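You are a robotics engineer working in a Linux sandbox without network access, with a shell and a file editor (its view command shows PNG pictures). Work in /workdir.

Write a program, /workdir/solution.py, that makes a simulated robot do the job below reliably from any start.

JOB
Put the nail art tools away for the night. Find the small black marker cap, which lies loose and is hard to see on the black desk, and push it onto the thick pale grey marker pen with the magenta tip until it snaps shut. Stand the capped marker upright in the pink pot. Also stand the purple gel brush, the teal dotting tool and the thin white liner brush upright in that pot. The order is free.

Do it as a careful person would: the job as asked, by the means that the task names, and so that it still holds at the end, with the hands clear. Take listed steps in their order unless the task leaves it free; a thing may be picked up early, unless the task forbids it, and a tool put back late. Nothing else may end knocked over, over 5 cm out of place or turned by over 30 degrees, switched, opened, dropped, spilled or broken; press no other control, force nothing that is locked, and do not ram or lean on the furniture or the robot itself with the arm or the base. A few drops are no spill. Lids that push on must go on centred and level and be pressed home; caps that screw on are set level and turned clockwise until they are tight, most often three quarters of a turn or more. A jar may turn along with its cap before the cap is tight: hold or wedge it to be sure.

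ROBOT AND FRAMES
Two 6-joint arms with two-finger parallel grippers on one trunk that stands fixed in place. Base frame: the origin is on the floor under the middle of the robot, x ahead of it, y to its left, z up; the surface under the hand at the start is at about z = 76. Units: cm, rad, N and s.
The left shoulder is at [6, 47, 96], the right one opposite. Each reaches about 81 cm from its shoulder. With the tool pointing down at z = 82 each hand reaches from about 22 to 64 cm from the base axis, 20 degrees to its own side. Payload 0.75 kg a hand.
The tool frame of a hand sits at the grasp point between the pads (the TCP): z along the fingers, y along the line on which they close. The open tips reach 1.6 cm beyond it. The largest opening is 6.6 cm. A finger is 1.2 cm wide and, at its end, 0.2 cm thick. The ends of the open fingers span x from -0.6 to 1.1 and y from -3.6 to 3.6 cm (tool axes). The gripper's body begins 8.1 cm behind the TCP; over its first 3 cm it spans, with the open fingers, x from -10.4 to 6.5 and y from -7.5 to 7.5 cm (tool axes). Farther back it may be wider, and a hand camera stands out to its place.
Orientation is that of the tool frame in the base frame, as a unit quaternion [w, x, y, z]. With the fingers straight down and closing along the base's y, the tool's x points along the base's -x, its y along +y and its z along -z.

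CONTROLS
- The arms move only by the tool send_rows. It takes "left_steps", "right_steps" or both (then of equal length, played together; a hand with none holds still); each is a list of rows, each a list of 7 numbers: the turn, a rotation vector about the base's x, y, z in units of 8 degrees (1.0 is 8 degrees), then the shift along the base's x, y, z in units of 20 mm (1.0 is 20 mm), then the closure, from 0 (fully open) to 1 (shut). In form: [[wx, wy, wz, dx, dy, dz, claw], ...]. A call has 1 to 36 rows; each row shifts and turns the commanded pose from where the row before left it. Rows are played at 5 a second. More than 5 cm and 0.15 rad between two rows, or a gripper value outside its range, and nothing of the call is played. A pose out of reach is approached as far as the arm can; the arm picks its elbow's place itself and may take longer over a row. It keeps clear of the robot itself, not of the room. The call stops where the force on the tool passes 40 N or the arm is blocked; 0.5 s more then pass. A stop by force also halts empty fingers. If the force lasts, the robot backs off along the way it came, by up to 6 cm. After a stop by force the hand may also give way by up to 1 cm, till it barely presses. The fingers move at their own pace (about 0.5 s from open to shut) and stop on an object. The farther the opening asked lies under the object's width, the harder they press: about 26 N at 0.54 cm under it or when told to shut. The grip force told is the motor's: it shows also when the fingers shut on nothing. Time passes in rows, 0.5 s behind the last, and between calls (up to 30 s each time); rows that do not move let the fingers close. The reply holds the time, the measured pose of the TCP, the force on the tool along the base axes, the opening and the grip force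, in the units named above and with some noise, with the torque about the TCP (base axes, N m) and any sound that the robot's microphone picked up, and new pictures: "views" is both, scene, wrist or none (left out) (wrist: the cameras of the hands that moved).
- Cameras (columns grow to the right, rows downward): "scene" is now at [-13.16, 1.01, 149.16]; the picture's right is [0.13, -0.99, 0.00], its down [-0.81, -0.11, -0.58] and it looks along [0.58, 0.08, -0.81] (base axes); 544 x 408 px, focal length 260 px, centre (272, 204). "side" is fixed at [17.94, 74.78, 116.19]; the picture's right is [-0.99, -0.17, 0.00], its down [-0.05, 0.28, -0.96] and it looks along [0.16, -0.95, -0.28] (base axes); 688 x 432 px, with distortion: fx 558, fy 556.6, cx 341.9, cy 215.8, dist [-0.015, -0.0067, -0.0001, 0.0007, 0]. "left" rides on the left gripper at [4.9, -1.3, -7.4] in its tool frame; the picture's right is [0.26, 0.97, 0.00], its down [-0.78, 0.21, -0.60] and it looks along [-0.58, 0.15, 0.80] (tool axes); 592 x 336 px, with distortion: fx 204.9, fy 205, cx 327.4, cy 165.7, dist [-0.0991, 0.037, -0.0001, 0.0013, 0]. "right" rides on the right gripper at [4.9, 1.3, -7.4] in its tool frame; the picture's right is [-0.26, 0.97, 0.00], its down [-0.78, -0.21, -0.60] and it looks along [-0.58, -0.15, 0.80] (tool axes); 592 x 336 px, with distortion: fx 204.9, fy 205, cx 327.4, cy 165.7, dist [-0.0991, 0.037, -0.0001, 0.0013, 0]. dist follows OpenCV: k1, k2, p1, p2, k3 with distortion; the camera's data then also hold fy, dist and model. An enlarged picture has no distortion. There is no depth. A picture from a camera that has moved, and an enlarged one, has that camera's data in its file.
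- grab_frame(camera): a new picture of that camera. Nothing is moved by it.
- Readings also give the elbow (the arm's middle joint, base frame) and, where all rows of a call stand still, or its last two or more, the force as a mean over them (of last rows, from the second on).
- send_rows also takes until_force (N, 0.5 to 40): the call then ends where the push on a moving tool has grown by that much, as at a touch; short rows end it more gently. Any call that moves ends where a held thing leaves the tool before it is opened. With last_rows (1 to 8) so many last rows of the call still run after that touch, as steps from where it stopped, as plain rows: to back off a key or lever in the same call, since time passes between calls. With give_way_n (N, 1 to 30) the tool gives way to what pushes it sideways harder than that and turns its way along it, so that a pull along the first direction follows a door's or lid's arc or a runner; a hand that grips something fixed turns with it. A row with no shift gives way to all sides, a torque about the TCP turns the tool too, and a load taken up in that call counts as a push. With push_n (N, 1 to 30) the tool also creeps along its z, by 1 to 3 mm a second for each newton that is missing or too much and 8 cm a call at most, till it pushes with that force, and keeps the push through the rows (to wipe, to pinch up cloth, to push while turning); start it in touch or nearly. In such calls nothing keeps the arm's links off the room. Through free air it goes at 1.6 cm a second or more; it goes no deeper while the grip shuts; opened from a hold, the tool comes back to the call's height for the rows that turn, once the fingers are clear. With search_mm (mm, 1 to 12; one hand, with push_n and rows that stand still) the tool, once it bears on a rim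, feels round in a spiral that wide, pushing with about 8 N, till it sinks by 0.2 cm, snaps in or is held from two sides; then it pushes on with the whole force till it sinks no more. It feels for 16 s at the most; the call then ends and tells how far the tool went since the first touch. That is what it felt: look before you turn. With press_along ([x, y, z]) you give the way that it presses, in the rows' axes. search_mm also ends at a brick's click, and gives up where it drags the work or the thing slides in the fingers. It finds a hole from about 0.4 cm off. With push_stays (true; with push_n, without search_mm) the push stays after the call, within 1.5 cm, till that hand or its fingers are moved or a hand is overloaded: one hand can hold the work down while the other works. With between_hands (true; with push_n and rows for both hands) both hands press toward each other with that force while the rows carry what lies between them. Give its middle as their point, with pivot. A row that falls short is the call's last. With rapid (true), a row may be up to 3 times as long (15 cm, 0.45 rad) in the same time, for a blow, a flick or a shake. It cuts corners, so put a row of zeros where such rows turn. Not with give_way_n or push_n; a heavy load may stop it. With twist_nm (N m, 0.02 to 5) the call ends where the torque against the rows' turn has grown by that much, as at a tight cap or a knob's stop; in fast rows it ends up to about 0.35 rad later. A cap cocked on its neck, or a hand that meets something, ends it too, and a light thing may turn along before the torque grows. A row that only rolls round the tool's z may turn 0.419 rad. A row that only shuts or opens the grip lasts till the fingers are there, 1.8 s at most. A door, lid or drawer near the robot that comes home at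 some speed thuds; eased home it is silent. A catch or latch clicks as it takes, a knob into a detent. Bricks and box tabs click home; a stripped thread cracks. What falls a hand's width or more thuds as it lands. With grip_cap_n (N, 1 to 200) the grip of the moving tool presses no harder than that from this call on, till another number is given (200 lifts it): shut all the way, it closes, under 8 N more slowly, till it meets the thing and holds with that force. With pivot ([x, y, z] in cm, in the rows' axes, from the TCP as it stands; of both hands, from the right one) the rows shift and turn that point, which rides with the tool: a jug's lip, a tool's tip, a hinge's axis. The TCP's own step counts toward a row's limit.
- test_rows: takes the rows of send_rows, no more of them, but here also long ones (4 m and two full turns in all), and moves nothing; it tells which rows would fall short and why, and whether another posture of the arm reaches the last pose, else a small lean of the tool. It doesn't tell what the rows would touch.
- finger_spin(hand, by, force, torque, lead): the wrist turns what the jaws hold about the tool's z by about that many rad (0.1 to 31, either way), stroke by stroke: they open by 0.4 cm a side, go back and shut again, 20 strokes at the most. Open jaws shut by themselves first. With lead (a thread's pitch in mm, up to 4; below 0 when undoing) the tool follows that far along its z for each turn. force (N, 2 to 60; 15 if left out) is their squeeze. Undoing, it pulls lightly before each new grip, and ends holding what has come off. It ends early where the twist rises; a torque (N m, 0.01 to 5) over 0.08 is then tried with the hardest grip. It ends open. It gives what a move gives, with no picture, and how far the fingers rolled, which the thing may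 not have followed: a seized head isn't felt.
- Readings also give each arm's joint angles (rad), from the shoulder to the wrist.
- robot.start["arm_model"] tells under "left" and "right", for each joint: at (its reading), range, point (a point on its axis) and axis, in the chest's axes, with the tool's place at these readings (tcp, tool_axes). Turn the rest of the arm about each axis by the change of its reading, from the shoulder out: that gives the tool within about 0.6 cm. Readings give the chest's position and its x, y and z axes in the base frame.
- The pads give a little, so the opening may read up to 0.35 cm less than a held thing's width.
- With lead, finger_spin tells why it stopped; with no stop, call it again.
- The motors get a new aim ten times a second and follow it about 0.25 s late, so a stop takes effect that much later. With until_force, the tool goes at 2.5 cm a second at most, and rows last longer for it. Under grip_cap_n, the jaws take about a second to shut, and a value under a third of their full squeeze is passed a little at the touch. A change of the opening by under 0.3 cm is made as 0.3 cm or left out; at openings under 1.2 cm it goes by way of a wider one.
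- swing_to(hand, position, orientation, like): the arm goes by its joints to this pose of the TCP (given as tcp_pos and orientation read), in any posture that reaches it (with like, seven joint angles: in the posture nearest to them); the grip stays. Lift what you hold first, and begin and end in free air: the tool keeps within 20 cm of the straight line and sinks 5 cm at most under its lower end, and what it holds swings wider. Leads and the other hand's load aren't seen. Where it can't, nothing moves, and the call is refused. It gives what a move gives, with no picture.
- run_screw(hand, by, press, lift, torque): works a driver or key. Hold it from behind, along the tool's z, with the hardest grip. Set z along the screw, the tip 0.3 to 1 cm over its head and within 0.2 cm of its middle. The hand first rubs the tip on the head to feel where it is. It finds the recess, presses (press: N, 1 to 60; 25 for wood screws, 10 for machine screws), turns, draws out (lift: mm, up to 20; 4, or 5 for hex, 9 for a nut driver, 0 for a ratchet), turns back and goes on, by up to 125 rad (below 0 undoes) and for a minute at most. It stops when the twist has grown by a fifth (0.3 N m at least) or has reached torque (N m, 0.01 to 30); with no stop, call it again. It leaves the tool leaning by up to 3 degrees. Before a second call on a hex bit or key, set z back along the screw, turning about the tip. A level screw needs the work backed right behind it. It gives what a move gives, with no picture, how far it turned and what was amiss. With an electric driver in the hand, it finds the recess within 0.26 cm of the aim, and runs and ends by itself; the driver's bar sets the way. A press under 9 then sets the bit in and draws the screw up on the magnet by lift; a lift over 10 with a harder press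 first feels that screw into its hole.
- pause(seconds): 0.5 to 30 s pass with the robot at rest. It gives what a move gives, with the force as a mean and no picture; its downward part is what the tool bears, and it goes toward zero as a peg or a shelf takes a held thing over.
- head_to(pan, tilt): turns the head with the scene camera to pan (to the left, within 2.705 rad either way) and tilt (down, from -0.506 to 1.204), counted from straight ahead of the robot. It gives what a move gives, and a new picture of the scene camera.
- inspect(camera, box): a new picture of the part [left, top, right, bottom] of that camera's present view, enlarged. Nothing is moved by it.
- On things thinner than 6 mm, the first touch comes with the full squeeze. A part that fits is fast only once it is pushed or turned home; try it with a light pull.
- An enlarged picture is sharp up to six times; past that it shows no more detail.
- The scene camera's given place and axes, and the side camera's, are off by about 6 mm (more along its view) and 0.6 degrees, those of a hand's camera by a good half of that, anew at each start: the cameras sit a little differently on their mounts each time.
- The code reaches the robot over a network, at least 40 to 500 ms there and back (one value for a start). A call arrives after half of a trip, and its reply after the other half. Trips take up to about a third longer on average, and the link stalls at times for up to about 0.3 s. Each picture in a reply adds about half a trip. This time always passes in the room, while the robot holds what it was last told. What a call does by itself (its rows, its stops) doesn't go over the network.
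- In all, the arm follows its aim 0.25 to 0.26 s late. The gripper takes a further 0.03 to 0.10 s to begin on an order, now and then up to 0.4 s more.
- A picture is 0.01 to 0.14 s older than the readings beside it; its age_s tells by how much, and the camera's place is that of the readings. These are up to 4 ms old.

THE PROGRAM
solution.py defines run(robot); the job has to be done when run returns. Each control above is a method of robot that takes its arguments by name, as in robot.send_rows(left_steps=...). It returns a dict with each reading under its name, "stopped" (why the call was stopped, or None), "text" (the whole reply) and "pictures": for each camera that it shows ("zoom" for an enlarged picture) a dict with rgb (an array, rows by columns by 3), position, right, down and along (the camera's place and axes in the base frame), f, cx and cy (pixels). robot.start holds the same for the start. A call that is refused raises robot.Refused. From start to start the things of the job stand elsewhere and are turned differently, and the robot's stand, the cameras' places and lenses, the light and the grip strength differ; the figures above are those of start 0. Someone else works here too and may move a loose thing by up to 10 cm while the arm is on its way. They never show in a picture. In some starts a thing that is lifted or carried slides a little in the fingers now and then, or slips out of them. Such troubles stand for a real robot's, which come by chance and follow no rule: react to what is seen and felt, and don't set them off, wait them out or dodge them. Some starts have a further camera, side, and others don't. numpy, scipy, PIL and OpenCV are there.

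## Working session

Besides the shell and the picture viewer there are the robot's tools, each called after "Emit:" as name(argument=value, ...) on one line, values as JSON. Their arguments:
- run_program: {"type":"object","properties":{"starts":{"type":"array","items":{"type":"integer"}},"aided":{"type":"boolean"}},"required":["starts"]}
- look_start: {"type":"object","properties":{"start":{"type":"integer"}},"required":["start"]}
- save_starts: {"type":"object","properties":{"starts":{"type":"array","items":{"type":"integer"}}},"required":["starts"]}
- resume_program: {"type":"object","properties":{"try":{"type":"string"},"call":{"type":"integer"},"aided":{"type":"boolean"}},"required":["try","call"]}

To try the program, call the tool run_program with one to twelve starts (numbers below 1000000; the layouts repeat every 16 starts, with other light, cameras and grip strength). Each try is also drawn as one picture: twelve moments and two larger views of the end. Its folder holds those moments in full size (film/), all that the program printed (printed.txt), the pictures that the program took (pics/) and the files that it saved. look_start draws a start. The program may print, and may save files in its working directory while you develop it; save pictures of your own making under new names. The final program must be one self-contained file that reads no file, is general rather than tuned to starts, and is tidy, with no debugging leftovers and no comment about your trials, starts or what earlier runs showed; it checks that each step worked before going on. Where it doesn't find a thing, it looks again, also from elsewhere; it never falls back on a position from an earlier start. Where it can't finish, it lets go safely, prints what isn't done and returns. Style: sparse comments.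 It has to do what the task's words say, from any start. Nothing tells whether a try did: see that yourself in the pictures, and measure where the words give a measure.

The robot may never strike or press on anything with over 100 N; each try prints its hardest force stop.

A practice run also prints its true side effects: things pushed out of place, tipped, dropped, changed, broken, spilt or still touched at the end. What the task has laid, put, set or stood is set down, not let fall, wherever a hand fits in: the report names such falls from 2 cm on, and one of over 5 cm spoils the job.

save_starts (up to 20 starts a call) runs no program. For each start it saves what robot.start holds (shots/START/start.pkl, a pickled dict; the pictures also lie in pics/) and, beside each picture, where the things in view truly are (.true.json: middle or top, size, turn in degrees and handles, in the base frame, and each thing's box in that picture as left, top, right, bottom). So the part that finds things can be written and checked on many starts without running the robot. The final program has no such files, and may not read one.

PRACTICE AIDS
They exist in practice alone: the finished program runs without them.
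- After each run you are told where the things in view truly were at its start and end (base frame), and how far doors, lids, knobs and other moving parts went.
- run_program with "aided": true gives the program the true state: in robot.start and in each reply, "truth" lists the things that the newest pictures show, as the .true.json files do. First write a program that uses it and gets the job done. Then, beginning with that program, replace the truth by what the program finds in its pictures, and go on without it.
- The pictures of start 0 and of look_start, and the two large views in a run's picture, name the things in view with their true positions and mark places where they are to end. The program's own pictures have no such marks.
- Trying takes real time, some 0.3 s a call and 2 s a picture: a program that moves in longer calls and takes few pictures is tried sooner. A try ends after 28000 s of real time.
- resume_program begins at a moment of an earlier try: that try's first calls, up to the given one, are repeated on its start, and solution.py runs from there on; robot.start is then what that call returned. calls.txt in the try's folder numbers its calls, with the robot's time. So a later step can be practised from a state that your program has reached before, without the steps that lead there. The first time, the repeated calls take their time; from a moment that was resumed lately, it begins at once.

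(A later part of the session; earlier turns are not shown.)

```bash
cd /workdir; ls -la . dev runs | head -100
```

```text
.:
total 52
drwxr-xr-x  8 agent agent 4096 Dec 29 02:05 .
drwxr-xr-x 22 root  root  4096 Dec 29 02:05 ..
drwxr-xr-x  2 agent agent 4096 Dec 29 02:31 dev
-rw-r--r--  1 agent agent  758 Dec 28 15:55 mont.py
drwxr-xr-x  2 agent agent 4096 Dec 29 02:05 pics
drwxr-xr-x 25 agent agent 4096 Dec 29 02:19 runs
drwxr-xr-x 18 agent agent 4096 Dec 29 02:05 shots
-rw-r--r--  1 agent agent 8785 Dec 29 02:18 solution.py
drwxr-xr-x  3 agent agent 4096 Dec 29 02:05 start0
drwxr-xr-x  2 agent agent 4096 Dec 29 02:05 v

dev:
total 68
drwxr-xr-x 2 agent agent  4096 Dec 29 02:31 .
drwxr-xr-x 8 agent agent  4096 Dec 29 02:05 ..
-rw-r--r-- 1 agent agent  5234 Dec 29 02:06 base0.py
-rw-r--r-- 1 agent agent  1347 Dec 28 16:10 exp2.py
-rw-r--r-- 1 agent agent  1421 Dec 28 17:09 exp3.py
-rw-r--r-- 1 agent agent  3551 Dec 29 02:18 exp4.py
-rw-r--r-- 1 agent agent  1213 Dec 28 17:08 fitm.py
-rw-r--r-- 1 agent agent  1324 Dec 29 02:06 mock0.py
-rw-r--r-- 1 agent agent  1655 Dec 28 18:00 p1_core.py
-rw-r--r-- 1 agent agent 17975 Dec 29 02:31 p2_vision.py
-rw-r--r-- 1 agent agent  4014 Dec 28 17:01 pnp.py
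-rw-r--r-- 1 agent agent  1858 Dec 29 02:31 t_detect.py

runs:
total 100
drwxr-xr-x 25 agent agent 4096 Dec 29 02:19 .
drwxr-xr-x  8 agent agent 4096 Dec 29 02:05 ..
drwxr-xr-x  2 agent agent 4096 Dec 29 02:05 002_start0
drwxr-xr-x  2 agent agent 4096 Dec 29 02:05 003_start0
drwxr-xr-x  2 agent agent 4096 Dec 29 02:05 003_start5
drwxr-xr-x  2 agent agent 4096 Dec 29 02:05 003_start6
drwxr-xr-x  2 agent agent 4096 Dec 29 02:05 004_start2
drwxr-xr-x  2 agent agent 4096 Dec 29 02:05 004_start6
drwxr-xr-x  2 agent agent 4096 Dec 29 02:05 005_start1
drwxr-xr-x  2 agent agent 4096 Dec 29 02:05 005_start10
drwxr-xr-x  2 agent agent 4096 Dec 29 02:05 005_start11
drwxr-xr-x  2 agent agent 4096 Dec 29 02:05 005_start12
drwxr-xr-x  2 agent agent 4096 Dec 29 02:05 005_start13
drwxr-xr-x  2 agent agent 4096 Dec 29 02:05 005_start14
drwxr-xr-x  2 agent agent 4096 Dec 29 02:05 005_start15
drwxr-xr-x  2 agent agent 4096 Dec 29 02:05 005_start3
drwxr-xr-x  2 agent agent 4096 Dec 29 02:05 005_start4
drwxr-xr-x  2 agent agent 4096 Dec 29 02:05 005_start7
drwxr-xr-x  2 agent agent 4096 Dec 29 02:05 005_start8
drwxr-xr-x  2 agent agent 4096 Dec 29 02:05 005_start9
drwxr-xr-x  4 agent agent 4096 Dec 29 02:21 006_start11
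drwxr-xr-x  4 agent agent 4096 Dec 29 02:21 006_start12
drwxr-xr-x  4 agent agent 4096 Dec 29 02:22 006_start3
drwxr-xr-x  4 agent agent 4096 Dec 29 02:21 006_start8
drwxr-xr-x  4 agent agent 4096 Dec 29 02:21 006_start9
```

```bash
cd /workdir; cat dev/base0.py; cat dev/p1_core.py
```

```text
import numpy as np, pickle, os, cv2
from scipy.spatial.transform import Rotation as Rot

def unit(v):
    v = np.asarray(v, float)
    return v / np.linalg.norm(v, axis=-1, keepdims=True)
def rotm(v): return Rot.from_rotvec(v).as_matrix()
def rotv(R): return Rot.from_matrix(R).as_rotvec()
def Rz(a): c, s = np.cos(a), np.sin(a); return np.array([[c, -s, 0], [s, c, 0], [0, 0, 1.]])
def Ry(a): c, s = np.cos(a), np.sin(a); return np.array([[c, 0, s], [0, 1., 0], [-s, 0, c]])
def quat(q): return Rot.from_quat([q[1], q[2], q[3], q[0]]).as_matrix()

def proj(p, X):
    d = np.asarray(X, float) - p['position']
    x, y, z = d @ p['right'], d @ p['down'], d @ p['along']
    x, y = x / z, y / z
    if 'dist' in p:
        k1, k2, p1, p2, k3 = p['dist']
        r = x * x + y * y
        g = 1 + k1 * r + k2 * r * r
        x, y = x * g + 2 * p1 * x * y + p2 * (r + 2 * x * x), y * g + p1 * (r + 2 * y * y) + 2 * p2 * x * y
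    return np.stack([p['cx'] + p['f'] * x, p['cy'] + p.get('fy', p['f']) * y], -1)

UP, FORE, HAND, BEND = 30.585, 30.0, 19.97, 0.19595
class Kin:
    def __init__(s, side):
        s.m = -1 if side == 'left' else 1
        s.S = np.array([6., -47. * s.m, 96.])
    def frames(s, q):
        A = Rz(s.m * q[0]); e = s.S + A @ Ry(q[1] + BEND)[:, 2] * UP
        B = A @ Ry(q[1] + q[2]); w = e + B[:, 2] * FORE
        C = B @ Rz(s.m * q[3]); R = C @ Ry(q[4]) @ Rz(s.m * q[5])
        ax = np.array([s.m * A[:, 2], A[:, 1], A[:, 1], s.m * B[:, 2], C[:, 1], s.m * R[:, 2]])
        return w + R[:, 2] * HAND, R, ax, np.array([s.S, s.S, e, w, w, w])
    def fk(s, q): return s.frames(q)[:2]
    def jac(s, q):
        p, R, ax, pt = s.frames(q)
        return np.vstack([np.cross(ax, p - pt).T, ax.T])
    def ik(s, p, R):
        w = p - R[:, 2] * HAND - s.S
        h = np.arctan2(w[1], w[0]); d = np.linalg.norm(w)
        c = (d * d - UP * UP - FORE * FORE) / (2 * UP * FORE)
        if abs(c) > 1: return None
        b = np.arccos(c)
        a = np.arctan2(np.hypot(w[0], w[1]), w[2]) - np.arctan2(FORE * np.sin(b), UP + FORE * c)
        M = (Rz(h) @ Ry(a + b)).T @ R
        return np.array([s.m * h, a - BEND, b + BEND, s.m * np.arctan2(M[1, 2], M[0, 2]), np.arccos(M[2, 2]), s.m * np.arctan2(M[2, 1], -M[2, 0])])
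DOWN = np.diag([-1., 1, -1])
SIDES = ('left', 'right')
class Rig:
    def __init__(s, robot):
        s.robot = robot; s.r = robot.start; s.log = []
        s.kin = {h: Kin(h) for h in SIDES}
        s.cmd = {h: s.pose(h) for h in SIDES}; s.claw = {h: 0. for h in SIDES}
        s.note('start', s.r)
    def pose(s, h): return np.array(s.r[h + '_tcp_pos']), quat(s.r[h + '_orientation'])
    def q(s, h): return s.kin[h].ik(*s.pose(h))
    def note(s, tag, r):
        if 'left_tcp_pos' in r: s.r = r
        s.log.append(dict(tag=tag, r=r, last={k: v for k, v in s.r.items() if k != 'pictures'}, cmd=dict(s.cmd)))
        if r.get('stopped'): print('STOP', tag, r['stopped'])
        return r
    def move(s, goals, step=2.0, turn=0.12, tag='move', hold=0, **kw):
        n = max([1] + [int(np.ceil(max(np.linalg.norm(p - s.cmd[h][0]) / step, np.linalg.norm(rotv(R @ s.cmd[h][1].T)) / turn))) for h, (p, R) in goals.items()])
        a = {}
        for h, (p, R) in goals.items():
            a[h + '_steps'] = [[*map(float, rotv(R @ s.cmd[h][1].T) / n / np.radians(8)), *map(float, (p - s.cmd[h][0]) / n / 2), s.claw[h]]] * n + [[0.] * 6 + [s.claw[h]]] * hold
            s.cmd[h] = (np.array(p, float), R)
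        for i in range(0, n + hold, 36):
            r = s.note(tag, s.robot.send_rows(**{k: v[i:i + 36] for k, v in a.items()}, **kw))
        return r
    def jmove(s, goals, tag='jmove', hold=0, dq=0.06, **kw):
        q0 = {h: s.kin[h].ik(*s.cmd[h]) for h in goals}
        n = max([1] + [int(np.ceil(np.linalg.norm((goals[h] - q0[h]) * [1, 1, 1, .7, .7, .7]) / dq)) for h in goals])
        def worst(h, n):
            P = [s.kin[h].fk(q0[h] + (goals[h] - q0[h]) * i / n) for i in range(n + 1)]
            return max(max(np.linalg.norm(b[0] - a[0]) / 4, np.linalg.norm(rotv(b[1] @ a[1].T)) / .14) for a, b in zip(P, P[1:]))
        while max(worst(h, n) for h in goals) > 1: n += 1
        a = {}
        for h in goals:
            rows = []
            for i in range(1, n + 1):
                p, R = s.kin[h].fk(q0[h] + (goals[h] - q0[h]) * i / n)
                rows.append([*map(float, rotv(R @ s.cmd[h][1].T) / np.radians(8)), *map(float, (p - s.cmd[h][0]) / 2), s.claw[h]])
                s.cmd[h] = (p, R)
            a[h + '_steps'] = rows + [[0.] * 6 + [s.claw[h]]] * hold
        for i in range(0, n + hold, 36):
            r = s.note(tag, s.robot.send_rows(**{k: v[i:i + 36] for k, v in a.items()}, **(kw if i + 36 >= n + hold else {})))
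        return r
    def grab(s, cam, tag='grab'): return s.note(tag + ':' + cam, s.robot.grab_frame(camera=cam))['pictures'][cam]
    def zoom(s, cam, pic, X, z, tag='zoom'):
        u, v = proj(pic, X); H, W = pic['rgb'].shape[:2]; w, h = W / z / 2, H / z / 2
        u = np.clip(u, w, W - w); v = np.clip(v, h, H - h)
        return s.note(tag + ':' + cam, s.robot.inspect(camera=cam, box=[int(u - w), int(v - h), int(u + w), int(v + h)]))['pictures']['zoom']
    def save(s): pickle.dump(s.log, open('log.pkl', 'wb'))
"""Cap the marker and stand it, with the three thin nail art tools, in the pink pot.

Lengths are in cm, angles in rad, poses are (position, rotation matrix) in the base frame.
"""
import itertools

import cv2
import numpy as np
from scipy import ndimage
from scipy.optimize import least_squares
from scipy.spatial.transform import Rotation

DESK = 76.0
X, Y, Z = np.eye(3)
SIDES = ('left', 'right')


class Trouble(Exception):
    """A step did not work out."""


# ---------------------------------------------------------------- geometry

def norm(v):
    return np.linalg.norm(v, axis=-1)


def unit(v):
    v = np.asarray(v, float)
    return v / np.maximum(norm(v), 1e-9)[..., None]


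def dot(a, b):
    return (a * b).sum(-1)


def turn(vector):
    return Rotation.from_rotvec(vector).as_matrix()


def turn_between(a, b):
    return Rotation.from_matrix(b @ a.T).as_rotvec()


def about_z(a):
    c, s = np.cos(a), np.sin(a)
    return np.array([[c, -s, 0], [s, c, 0], [0, 0, 1.0]])


def about_y(a):
    c, s = np.cos(a), np.sin(a)
    return np.array([[c, 0, s], [0, 1.0, 0], [-s, 0, c]])


def heading(a):
    return np.stack([np.cos(a), np.sin(a), np.zeros_like(a, float)], -1)


def bearing(v):
    return np.arctan2(v[..., 1], v[..., 0])


def frame(z, x):
    """Rotation with the given z axis and its x axis as near to x as can be."""
    z = unit(z)
    y = unit(np.cross(z, x))
    return np.stack([np.cross(y, z), y, z], 1)


def grid(*axes):
    return np.stack(np.meshgrid(*axes, indexing='ij'), -1).reshape(-1, len(axes))


def span(low, high, step):
    return np.linspace(low, high, max(2, int(round((high - low) / step)) + 1))
```

```bash
cd /workdir; cat dev/p2_vision.py; cat dev/t_detect.py
```

```text
# ---------------------------------------------------------------- things

class Thing:
    """A solid of revolution: radius over the distance from its base, and where it was last seen."""

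    def __init__(self, name, colour, profile, length=None, tip=None):
        self.name, self.colour, self.tip = name, colour, tip
        self.profile = np.array(profile, float)
        self.body = self.profile[-1, 0]
        self.length = length or self.body
        self.radius = self.profile[:, 1].max()
        self.is_rod = self.length > 10
        self.base = self.axis = None
        self.state = 'loose'

    @property
    def pose(self):
        return self.base, self.axis

    @pose.setter
    def pose(self, pose):
        self.base, self.axis = pose

    def at(self, s):
        return self.base + np.multiply.outer(s, self.axis)

    def lying(self, x):
        """Poses on the desk from the middle's x, y and the heading."""
        axis = heading(x[..., 2])
        return x * [1, 1, 0] + Z * (DESK + self.radius) - axis * self.body / 2, axis

    def standing(self, x):
        base = x[..., :1] * X + x[..., 1:2] * Y + Z * DESK
        return base, base * 0 + Z

    def on_desk(self):
        """The way it rests on the desk, and the numbers that say where."""
        if abs(self.axis[2]) > 0.7:
            return self.standing, self.base[:2]
        return self.lying, np.r_[self.at(self.body / 2)[:2], bearing(self.axis)]


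def make_things():
    handle = [(0, 0.2), (1.2, 0.4), (10.5, 0.4)]
    return {thing.name: thing for thing in (
        Thing('marker', 'white', [(0, 0.4), (0.3, 0.59), (10.1, 0.6)], 11.8, 'magenta'),
        Thing('gel brush', 'purple', handle, 14.2, 'tan'),
        Thing('dotting tool', 'teal', handle, 14.5),
        Thing('liner brush', 'white', handle, 14.6, 'tan'),
        Thing('cap', 'black', [(0, 0.61), (0.8, 0.61), (1.65, 0.47), (2.2, 0.3)]),
        Thing('pot', 'pink', [(0, 3.05), (7.5, 3.3)]))}


POT_FLOOR, POT_FLOOR_RADIUS, POT_MOUTH_RADIUS = 0.7, 2.7, 2.9
FINGER_END, FINGER_BACK, FINGER_FRONT = 1.6, -0.15, 0.87
FINGER_MIDDLE = (FINGER_BACK + FINGER_FRONT) / 2
FULL_OPENING = 6.6


def finger_section(side, opening, z):
    """Corners (inner back, inner front, outer front, outer back) of a finger at tool height z."""
    d = FINGER_END - z
    back, front = FINGER_BACK - 0.4 * d, FINGER_FRONT + 0.215 * d
    inner, outer = side * (opening / 2 + 0.078 * d), side * (opening / 2 + 0.19 + 0.47 * d)
    return np.array([[back, inner, z], [front, inner, z], [front, outer, z], [back, outer, z]])


# ---------------------------------------------------------------- pictures

HUES = {'purple': (283, 24, 0.42), 'teal': (183, 32, 0.45), 'magenta': (320, 22, 0.5),
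        'tan': (32, 18, 0.45), 'pink': (338, 36, 0.17)}


class View:
    """An undistorted picture, placed by the present calibration of the camera that took it."""

    def __init__(self, picture, camera, opening=None):
        self.rgb = picture['rgb'].astype(np.float32) * camera.balance
        self.f, self.centre = picture['f'], np.array([picture['cx'], picture['cy']])
        self.size = np.array(self.rgb.shape[1::-1])
        self.camera, self.opening = camera, opening
        self.reading = camera.reading(picture)
        self.maps = {}
        self.place()

    def place(self, error=None):
        self.eye, self.axes = self.camera.placed(self.reading, error)

    def project(self, points):
        local = (points - self.eye) @ self.axes
        return self.centre + self.f * local[..., :2] / np.maximum(local[..., 2:], 0.5)

    def scale(self, point):
        """Pixels to the centimetre at a point."""
        return self.f / max((point - self.eye) @ self.axes[:, 2], 0.5)

    def signal(self, colour):
        """A map that is higher on things of this colour than around them."""
        if colour not in self.maps:
            rgb = cv2.GaussianBlur(self.rgb, (0, 0), 0.8)
            high, low = rgb.max(2), rgb.min(2)
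            if colour == 'clear':
                value = self.clear_of_fingers()
            elif colour == 'black':
                value = -2.5 * np.log(rgb.mean(2) + 8)
            elif colour == 'white':
                value = np.log(np.maximum(2 * low - high, 0) + 25)
            else:
                hue, width, saturation = HUES[colour]
                off = (cv2.cvtColor(rgb, cv2.COLOR_RGB2HSV)[..., 0] - hue + 180) % 360 - 180
                value = np.minimum((high - low) / (high + 45) / saturation, 1) * np.clip(2 - 1.5 * abs(off) / width, 0, 1)
                value *= np.clip((high - 25) / 45, 0, 1)
            self.maps[colour] = value.astype(np.float32)
        return self.maps[colour]

    def clear_of_fingers(self):
        mask = np.ones(self.rgb.shape[:2], np.uint8)
        if self.opening is not None:
            position, rotation = self.camera.pose(self.reading)
            for side in (-1, 1):
                root = finger_section(side, self.opening, -3.6)
                knuckle = root * [0, 1, 0] + [[-2.8, 0, -6], [3.1, 0, -5], [3.1, 0, -5], [-2.8, 0, -6]]
                for end in (finger_section(side, self.opening, FINGER_END), knuckle):
                    hull = cv2.convexHull(self.project(position + np.r_[root, end] @ rotation.T).astype(np.int32))
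                    cv2.fillConvexPoly(mask, hull, 0)
                    cv2.polylines(mask, [hull], True, 0, int(self.f * self.camera.doubt / 5) + 2)
        return mask

    def sample(self, colour, pixels):
        at = np.moveaxis(pixels[..., ::-1] - 0.5, -1, 0)
        return ndimage.map_coordinates(self.signal(colour), at, order=1, mode='constant' if colour == 'clear' else 'nearest')

    def value(self, colour, points):
        return self.sample(colour, self.project(points))

    def shows(self, points):
        return self.value('clear', points) > 0.5


def white_balance(rgb):
    """Gains that make the mostly grey room of a wide picture neutral."""
    rgb = cv2.blur(rgb.astype(np.float32), (5, 5)).reshape(-1, 3)
    rgb = rgb[(rgb.mean(1) > 25) & (rgb.max(1) < 235)]
    if len(rgb) < 500:
        return np.ones(3, np.float32)
    return np.clip(1 / np.median(rgb / rgb.mean(1, keepdims=True), 0), 0.75, 1.3).astype(np.float32)


# ---------------------------------------------------------------- finding things

def rod_score(view, rod, base, axis):
    """How well each pose puts the rod on a bar of its colour and width, with the right tip: (sum, weight)."""
    base, axis = base[:, None], axis[:, None]
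    side = unit(np.cross(axis, base + axis * 5 - view.eye))

    def value(colour, s, across=0.0):
        return view.value(colour, base + axis * np.array(s)[:, None] + side * across)

    def bar(colour, s, inner, outer):
        inside = np.minimum(value(colour, s, inner), value(colour, s, -inner))
        return inside - np.maximum(value(colour, s, outer), value(colour, s, -outer))

    r, end = rod.radius, rod.body
    along = list(np.linspace(1.2, end - 0.5, 9))
    parts = [(along, bar(rod.colour, along, r * 0.5, r + 0.22)),
             ([-0.3], value(rod.colour, [0.4]) - value(rod.colour, [-0.45]))]
    if rod.name != 'marker':
        parts.append(([end + 0.9, end + 1.9], 1.5 * bar('white', [end + 0.9, end + 1.9], 0.05, 0.55)))
        if rod.colour != 'white':
            parts.append(([end + 0.3], value(rod.colour, [end - 0.5]) - value(rod.colour, [end + 0.5])))
        if rod.tip:
            parts.append(([13.5, 13.9], 2 * bar(rod.tip, [13.5, 13.9], 0, 0.5)))
    elif rod.tip == 'magenta':
        parts.append(([end + 0.4, end + 0.7, end + 1], 1.5 * bar(rod.tip, [end + 0.4, end + 0.7, end + 1], 0.1, 0.8)))
    else:
        parts.append(([end + 0.3], value('white', [end - 0.5]) - value('white', [end + 0.5])))
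        parts.append(([end + 0.8, end + 1.5], bar('black', [end + 0.8, end + 1.5], 0.2, 0.8)))
    stations = np.concatenate([s for s, _ in parts])
    points = base + axis * stations[:, None]
    seen = view.shows(points)
    if rod.state == 'potted':
        seen &= points[..., 2] > DESK + 6
    scores = np.clip(np.concatenate([v for _, v in parts], 1), -0.2, 0.8) / 0.8
    return (scores * seen).sum(1), seen.sum(1)


def blob_score(view, thing, base, axis):
    """How well each pose puts the outline of a squat thing on an edge of its colour: (sum, weight)."""
    s, r = thing.profile.T
    count, step = 20, max(0.09, 1.6 / view.scale(base[0])) * (2 if thing.radius > 2 else 1)
    sight = unit(base - view.eye)
    side = unit(np.cross(axis, sight) + 1e-6)
    rise = np.cross(sight, side)
    slant, flat = dot(axis, rise)[:, None, None], abs(dot(axis, sight))[:, None, None]
    angle = np.arange(count) * 2 * np.pi / count
    u, v = np.cos(angle)[None, :, None], np.sin(angle)[None, :, None]
    width = np.sqrt(u ** 2 + (v * flat) ** 2) + 1e-6
    ring = (s * slant * v + r * width).argmax(2)[..., None]
    across, up = r[ring] * u / width, s[ring] * slant + r[ring] * v * flat ** 2 / width
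    depth = s[ring] * dot(axis, sight)[:, None, None]
    side, rise = side[:, None], rise[:, None]
    edge = base[:, None] + across * side + up * rise + depth * sight[:, None]
    out = u * side + v * rise
    flank = [0, count // 2]
    edge = np.concatenate([edge] + [edge[:, flank] + axis[:, None] * thing.body * k * (1 - 2 * (ring[:, flank] > 1 - len(s) % 4 // 2))
                                    for k in (0.15, 0.3)], 1)
    out = np.concatenate([out] + [out[:, flank]] * 2, 1)
    inner, outer = view.value(thing.colour, edge - out * step), view.value(thing.colour, edge + out * step)
    middle = view.value(thing.colour, base[:, None] + axis[:, None] * (thing.body * np.array([0.25, 0.45, 0.65]))[:, None])
    scores = np.minimum(inner, middle.min(1, keepdims=True) + 0.15) - outer
    seen = view.shows(edge + out * step)
    return (np.clip(scores, -0.3, 0.5) / 0.5 * seen).sum(1), seen.sum(1)


def match(thing, views, poses):
    """Score of each pose, 1 at best; poses that are mostly hidden score low."""
    base, axis = np.broadcast_arrays(*(np.atleast_2d(p) for p in poses))
    scorer = rod_score if thing.is_rod else blob_score
    total, weight = np.sum([scorer(view, thing, base, axis) for view in views], 0)
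    return total / (weight + 2 * len(views))


def climb(score, start, spread, rounds=6, count=90):
    """Random search with a shrinking spread for the best score near a start."""
    rng = np.random.default_rng(0)
    best, spread = np.array(start, float), np.array(spread, float)
    for k in range(rounds):
        trials = best + rng.normal(size=(count, len(best))) * spread * 0.62 ** k
        trials[0] = best
        scores = score(trials)
        best = trials[scores.argmax()]
    return best, scores.max()


def search(thing, views, family, trials, spread, keep=4):
    """The best distinct poses of a family, as (score, numbers), the best first."""
    def score(x):
        return match(thing, views, family(x))

    if not len(trials):
        return []
    scores = np.concatenate([score(part) for part in np.array_split(trials, len(trials) // 4000 + 1)])
    found = []
    for _ in range(keep):
        start = trials[scores.argmax()]
        x, value = climb(score, start, spread)
        found.append((value, x))
        scores[norm((trials - start) / spread) < 6] = -9
    return sorted(found, key=lambda item: -item[0])


def desk_trials(thing, view, points, lying):
    """Poses worth trying on the desk, at those of the points that look like the thing."""
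    points = np.c_[points, np.full(len(points), DESK + (thing.radius if lying else thing.body * 0.4))]
    points = points[view.shows(points)]
    ring = heading(np.arange(8) * np.pi / 4) * (thing.radius + 0.8) * (2 if thing.radius > 2 else 1)
    around = np.sort(view.value(thing.colour, points[:, None] + ring), 1)
    contrast = view.value(thing.colour, points) - around[:, 4 if thing.is_rod else 5]
    best = np.argsort(-contrast)[:700]
    points = points[best[contrast[best] > 0.15], :2]
    if not lying:
        return points
    angles = np.arange(0, 2 * np.pi, np.pi / (45 if thing.is_rod else 8))
    return np.c_[np.repeat(points, len(angles), 0), np.tile(angles, len(points))]


# ---------------------------------------------------------------- measuring things

def outline(view, thing, pose, count=44):
    """Points on the silhouette as (distance along the axis, offset from it), and their image normals."""
    base, axis = pose
    spokes = heading(np.arange(32) * np.pi / 16) @ frame(axis, view.eye - base + 1e-4).T
    s = np.repeat(thing.profile[:, 0], 32)
    offsets = np.concatenate([spokes * r for r in thing.profile[:, 1]])
    pixels = view.project(base + np.outer(s, axis) + offsets)
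    hull = cv2.convexHull(pixels.astype(np.float32), returnPoints=False)[:, 0]
    after = np.roll(hull, -1)
    sides = pixels[after] - pixels[hull]
    weights = norm(sides) + 0.25 * norm(sides).mean()
    run = (np.arange(count) + 0.5) / count * weights.sum()
    k = np.searchsorted(np.cumsum(weights), run)
    t = 1 - (np.cumsum(weights)[k] - run) / weights[k]
    s = s[hull[k]] * (1 - t) + s[after[k]] * t
    offsets = offsets[hull[k]] * (1 - t[:, None]) + offsets[after[k]] * t[:, None]
    normals = unit(sides[k, ::-1] * [1, -1])
    return s, offsets, normals * np.sign(dot(normals, pixels[hull[k]] - pixels[hull].mean(0)))[:, None]


def find_edges(view, colour, pixels, normals, reach, least, either_way=False):
    """Where the signal falls most along each normal, and which of these edges are clear."""
    steps = np.arange(-np.ceil(reach) - 3, np.ceil(reach) + 3.1, 0.5)
    lines = pixels[:, None] + steps[:, None] * normals[:, None]
    along = normals[:, None, ::-1] * [1, -1]
    profile = np.mean([view.sample(colour, lines + along * d) for d in (-1.5, 0, 1.5)], 0)
    fall = -ndimage.gaussian_filter1d(profile, 2, axis=1, order=1, mode='nearest') * 7
    if either_way:
        fall = abs(fall)
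    k = (fall * (1 - 0.4 * (steps / steps[-1]) ** 2))[:, 4:-4].argmax(1) + 4
    rows = np.arange(len(k))
    before, peak, after = fall[rows, k - 1], fall[rows, k], fall[rows, k + 1]
    shift = steps[k] + 0.5 * np.clip((after - before) / np.maximum(4 * peak - 2 * before - 2 * after, 1e-6), -1, 1)
    return pixels + shift[:, None] * normals, (peak > least) & (k > 4) & (k < len(steps) - 5)


class Edges:
    """Edges of one thing as measured in one view."""

    def __init__(self, view, thing, pose, reach):
        self.view, self.thing = view, thing
        base, axis = pose
        middle = base + axis * thing.body / 2
        reach = max(reach * view.scale(middle), 1.5)
        self.noise = 0.35 + 0.012 * view.scale(middle)
        s, offsets, normals = outline(view, thing, pose)
        groups = [(thing.colour, s, offsets, normals)]
        if thing.is_rod:
            keep = s < thing.body - 0.15
            groups = [(thing.colour, s[keep], offsets[keep], normals[keep])] + self.tip_edges(pose)
        parts = []
        for colour, s, offsets, normals in groups:
            pixels = view.project(base + np.outer(s, axis) + offsets)
            found, clear = find_edges(view, colour, pixels, normals, reach, 0.12)
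            shown = (view.sample('clear', pixels) > 0.5) & (view.sample('clear', found + 3 * normals) > 0.5)
            parts.append((s, offsets, normals, found, clear & shown, shown))
        s, offsets, normals, found, clear, shown = (np.concatenate(p) for p in zip(*parts))
        self.s, self.offsets, self.normals, self.pixels = s[clear], offsets[clear], normals[clear], found[clear]
        self.expected = shown.sum()

    def tip_edges(self, pose):
        """The seam at the end of a rod's body and the flanks of the marker's neck."""
        (base, axis), thing, view = pose, self.thing, self.view
        seam = base + axis * thing.body
        facing, side, _ = frame(axis, view.eye - seam).T
        forward = unit(view.project(seam + axis * 0.1) - view.project(seam))
        fan = np.array([-0.45, -0.15, 0.15, 0.45])[:, None]
        arc, at_seam = facing * np.cos(fan) + side * np.sin(fan), np.full(4, thing.body)
        if thing.tip != 'magenta':
            plain = thing.colour == 'white' and thing.tip == 'tan'
            return [] if plain else [(thing.colour, at_seam, arc * thing.radius, np.tile(forward, (4, 1)))]
        hidden = (view.eye - seam) @ axis < 0
        across = forward[::-1] * [1, -1]
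        across *= np.sign(across @ (view.project(seam + side * 0.1) - view.project(seam)))
        signs = np.array([1, -1] * 3)[:, None]
        s, r = np.repeat([0.35, 0.6, 1.5], 2), np.repeat([0.46, 0.46, 0.09], 2)[:, None]
        return [('magenta', at_seam, arc * (0.6 if hidden else 0.46), np.tile(-forward, (4, 1))),
                ('magenta', thing.body + s, signs * side * r, signs * across)]

    def misfit(self, pose):
        points = pose[0] + np.outer(self.s, pose[1]) + self.offsets
        return dot(self.view.project(points) - self.pixels, self.normals) / self.noise

    def agreeing(self, pose):
        return int((abs(self.misfit(pose)) < 2.5).sum())


def soften(misfit):
    """Residuals whose squares make a cost that all but ignores outliers."""
    return np.sign(misfit) * 1.5 * np.sqrt(np.log1p((misfit / 1.5) ** 2))


def fit(thing, views, family, start, spread, reaches=(0.25, 0.12, 0.07)):
    """Refine a pose of a family on the edges in the views: its numbers, and the share of edges that agree."""
    start, spread = np.array(start, float), np.array(spread, float)
    z = np.zeros(len(start))
    for reach in reaches:
        edges = [Edges(view, thing, family(start + z * spread), reach) for view in views]

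        def residuals(z):
            pose = family(start + z * spread)
            return np.concatenate([soften(e.misfit(pose) * min(1, 0.1 / reach)) for e in edges] + [z])

        z = least_squares(residuals, z, max_nfev=20).x
    x = start + z * spread
    return x, sum(e.agreeing(family(x)) for e in edges) / (sum(e.expected for e in edges) + 3)


import pickle,glob,sys,time
exec(open('/workdir/dev/p1_core.py').read()+open('/workdir/dev/p2_vision.py').read())
np.set_printoptions(precision=2,suppress=True,linewidth=200)
class Cam:
    doubt=.4
    def reading(s,p): return p['position'],np.stack([p['right'],p['down'],p['along']],1)
    def placed(s,r,e=None): return r
N={'marker':'marker pen','cap':'marker cap','pot':'brush pot'}
for d in sorted(glob.glob('/workdir/runs/00[56]_start*/log.pkl')):
    try: L=pickle.load(open(d,'rb'))
    except Exception: continue
    g=lambda t:[e['r']['pictures']['zoom'] for e in L if e['tag']==t]
    if not g('survey:scene'): continue
    T={t['name']:t for t in L[0]['r']['truth']};c=Cam();c.balance=white_balance([e for e in L if e['tag']=='head'][0]['r']['pictures']['scene']['rgb'])
    v=View(g('survey:scene')[0],c);o=d.split('/')[-2][2:]+' ';t0=time.time();off=None
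    for n,th in make_things().items():
        vs=[v] if n!='cap' else [View(p,c) for p in g('tile:scene')]
        stp=.15 if n=='cap' else .3
        pts=grid(span(21,66,stp),span(-42,42,stp));fam=th.lying if th.is_rod else th.standing;F=[]
        for w in vs:
            F+=[(s,x,w) for s,x in search(th,[w],fam,desk_trials(th,w,pts,th.is_rod),np.array([.3,.3,.04]) if th.is_rod else np.array([.2,.2])*(3 if n=='pot' else 1))]
        F.sort(key=lambda f:-f[0]);s,x,w=F[0]
        x,q=fit(th,[w],fam,x,[.5,.5,.05][:len(x)]);b,a=fam(x)
        e=(b+a*th.length/2)[:2]-T[N.get(n,n)]['centre'][:2]
        if off is None: off=e
        oth=[f[0] for f in F if norm(f[1][:2]-x[:2])>4]
        flip=[f[0] for f in F if th.is_rod and norm(f[1][:2]-x[:2])<=4 and np.cos(f[1][2]-x[2])<0]
        o+=f"{n[:3]} {s:.2f}/{max(oth+[0]):.2f}"+(f"f{max(flip):.2f}" if flip else '')+f" q{q:.2f} e{norm(e-off):.1f}{'' if a[0]<-.99 or a[2]>.9 else ' FLIP'}| "
    print(o,off,round(time.time()-t0,1))
```

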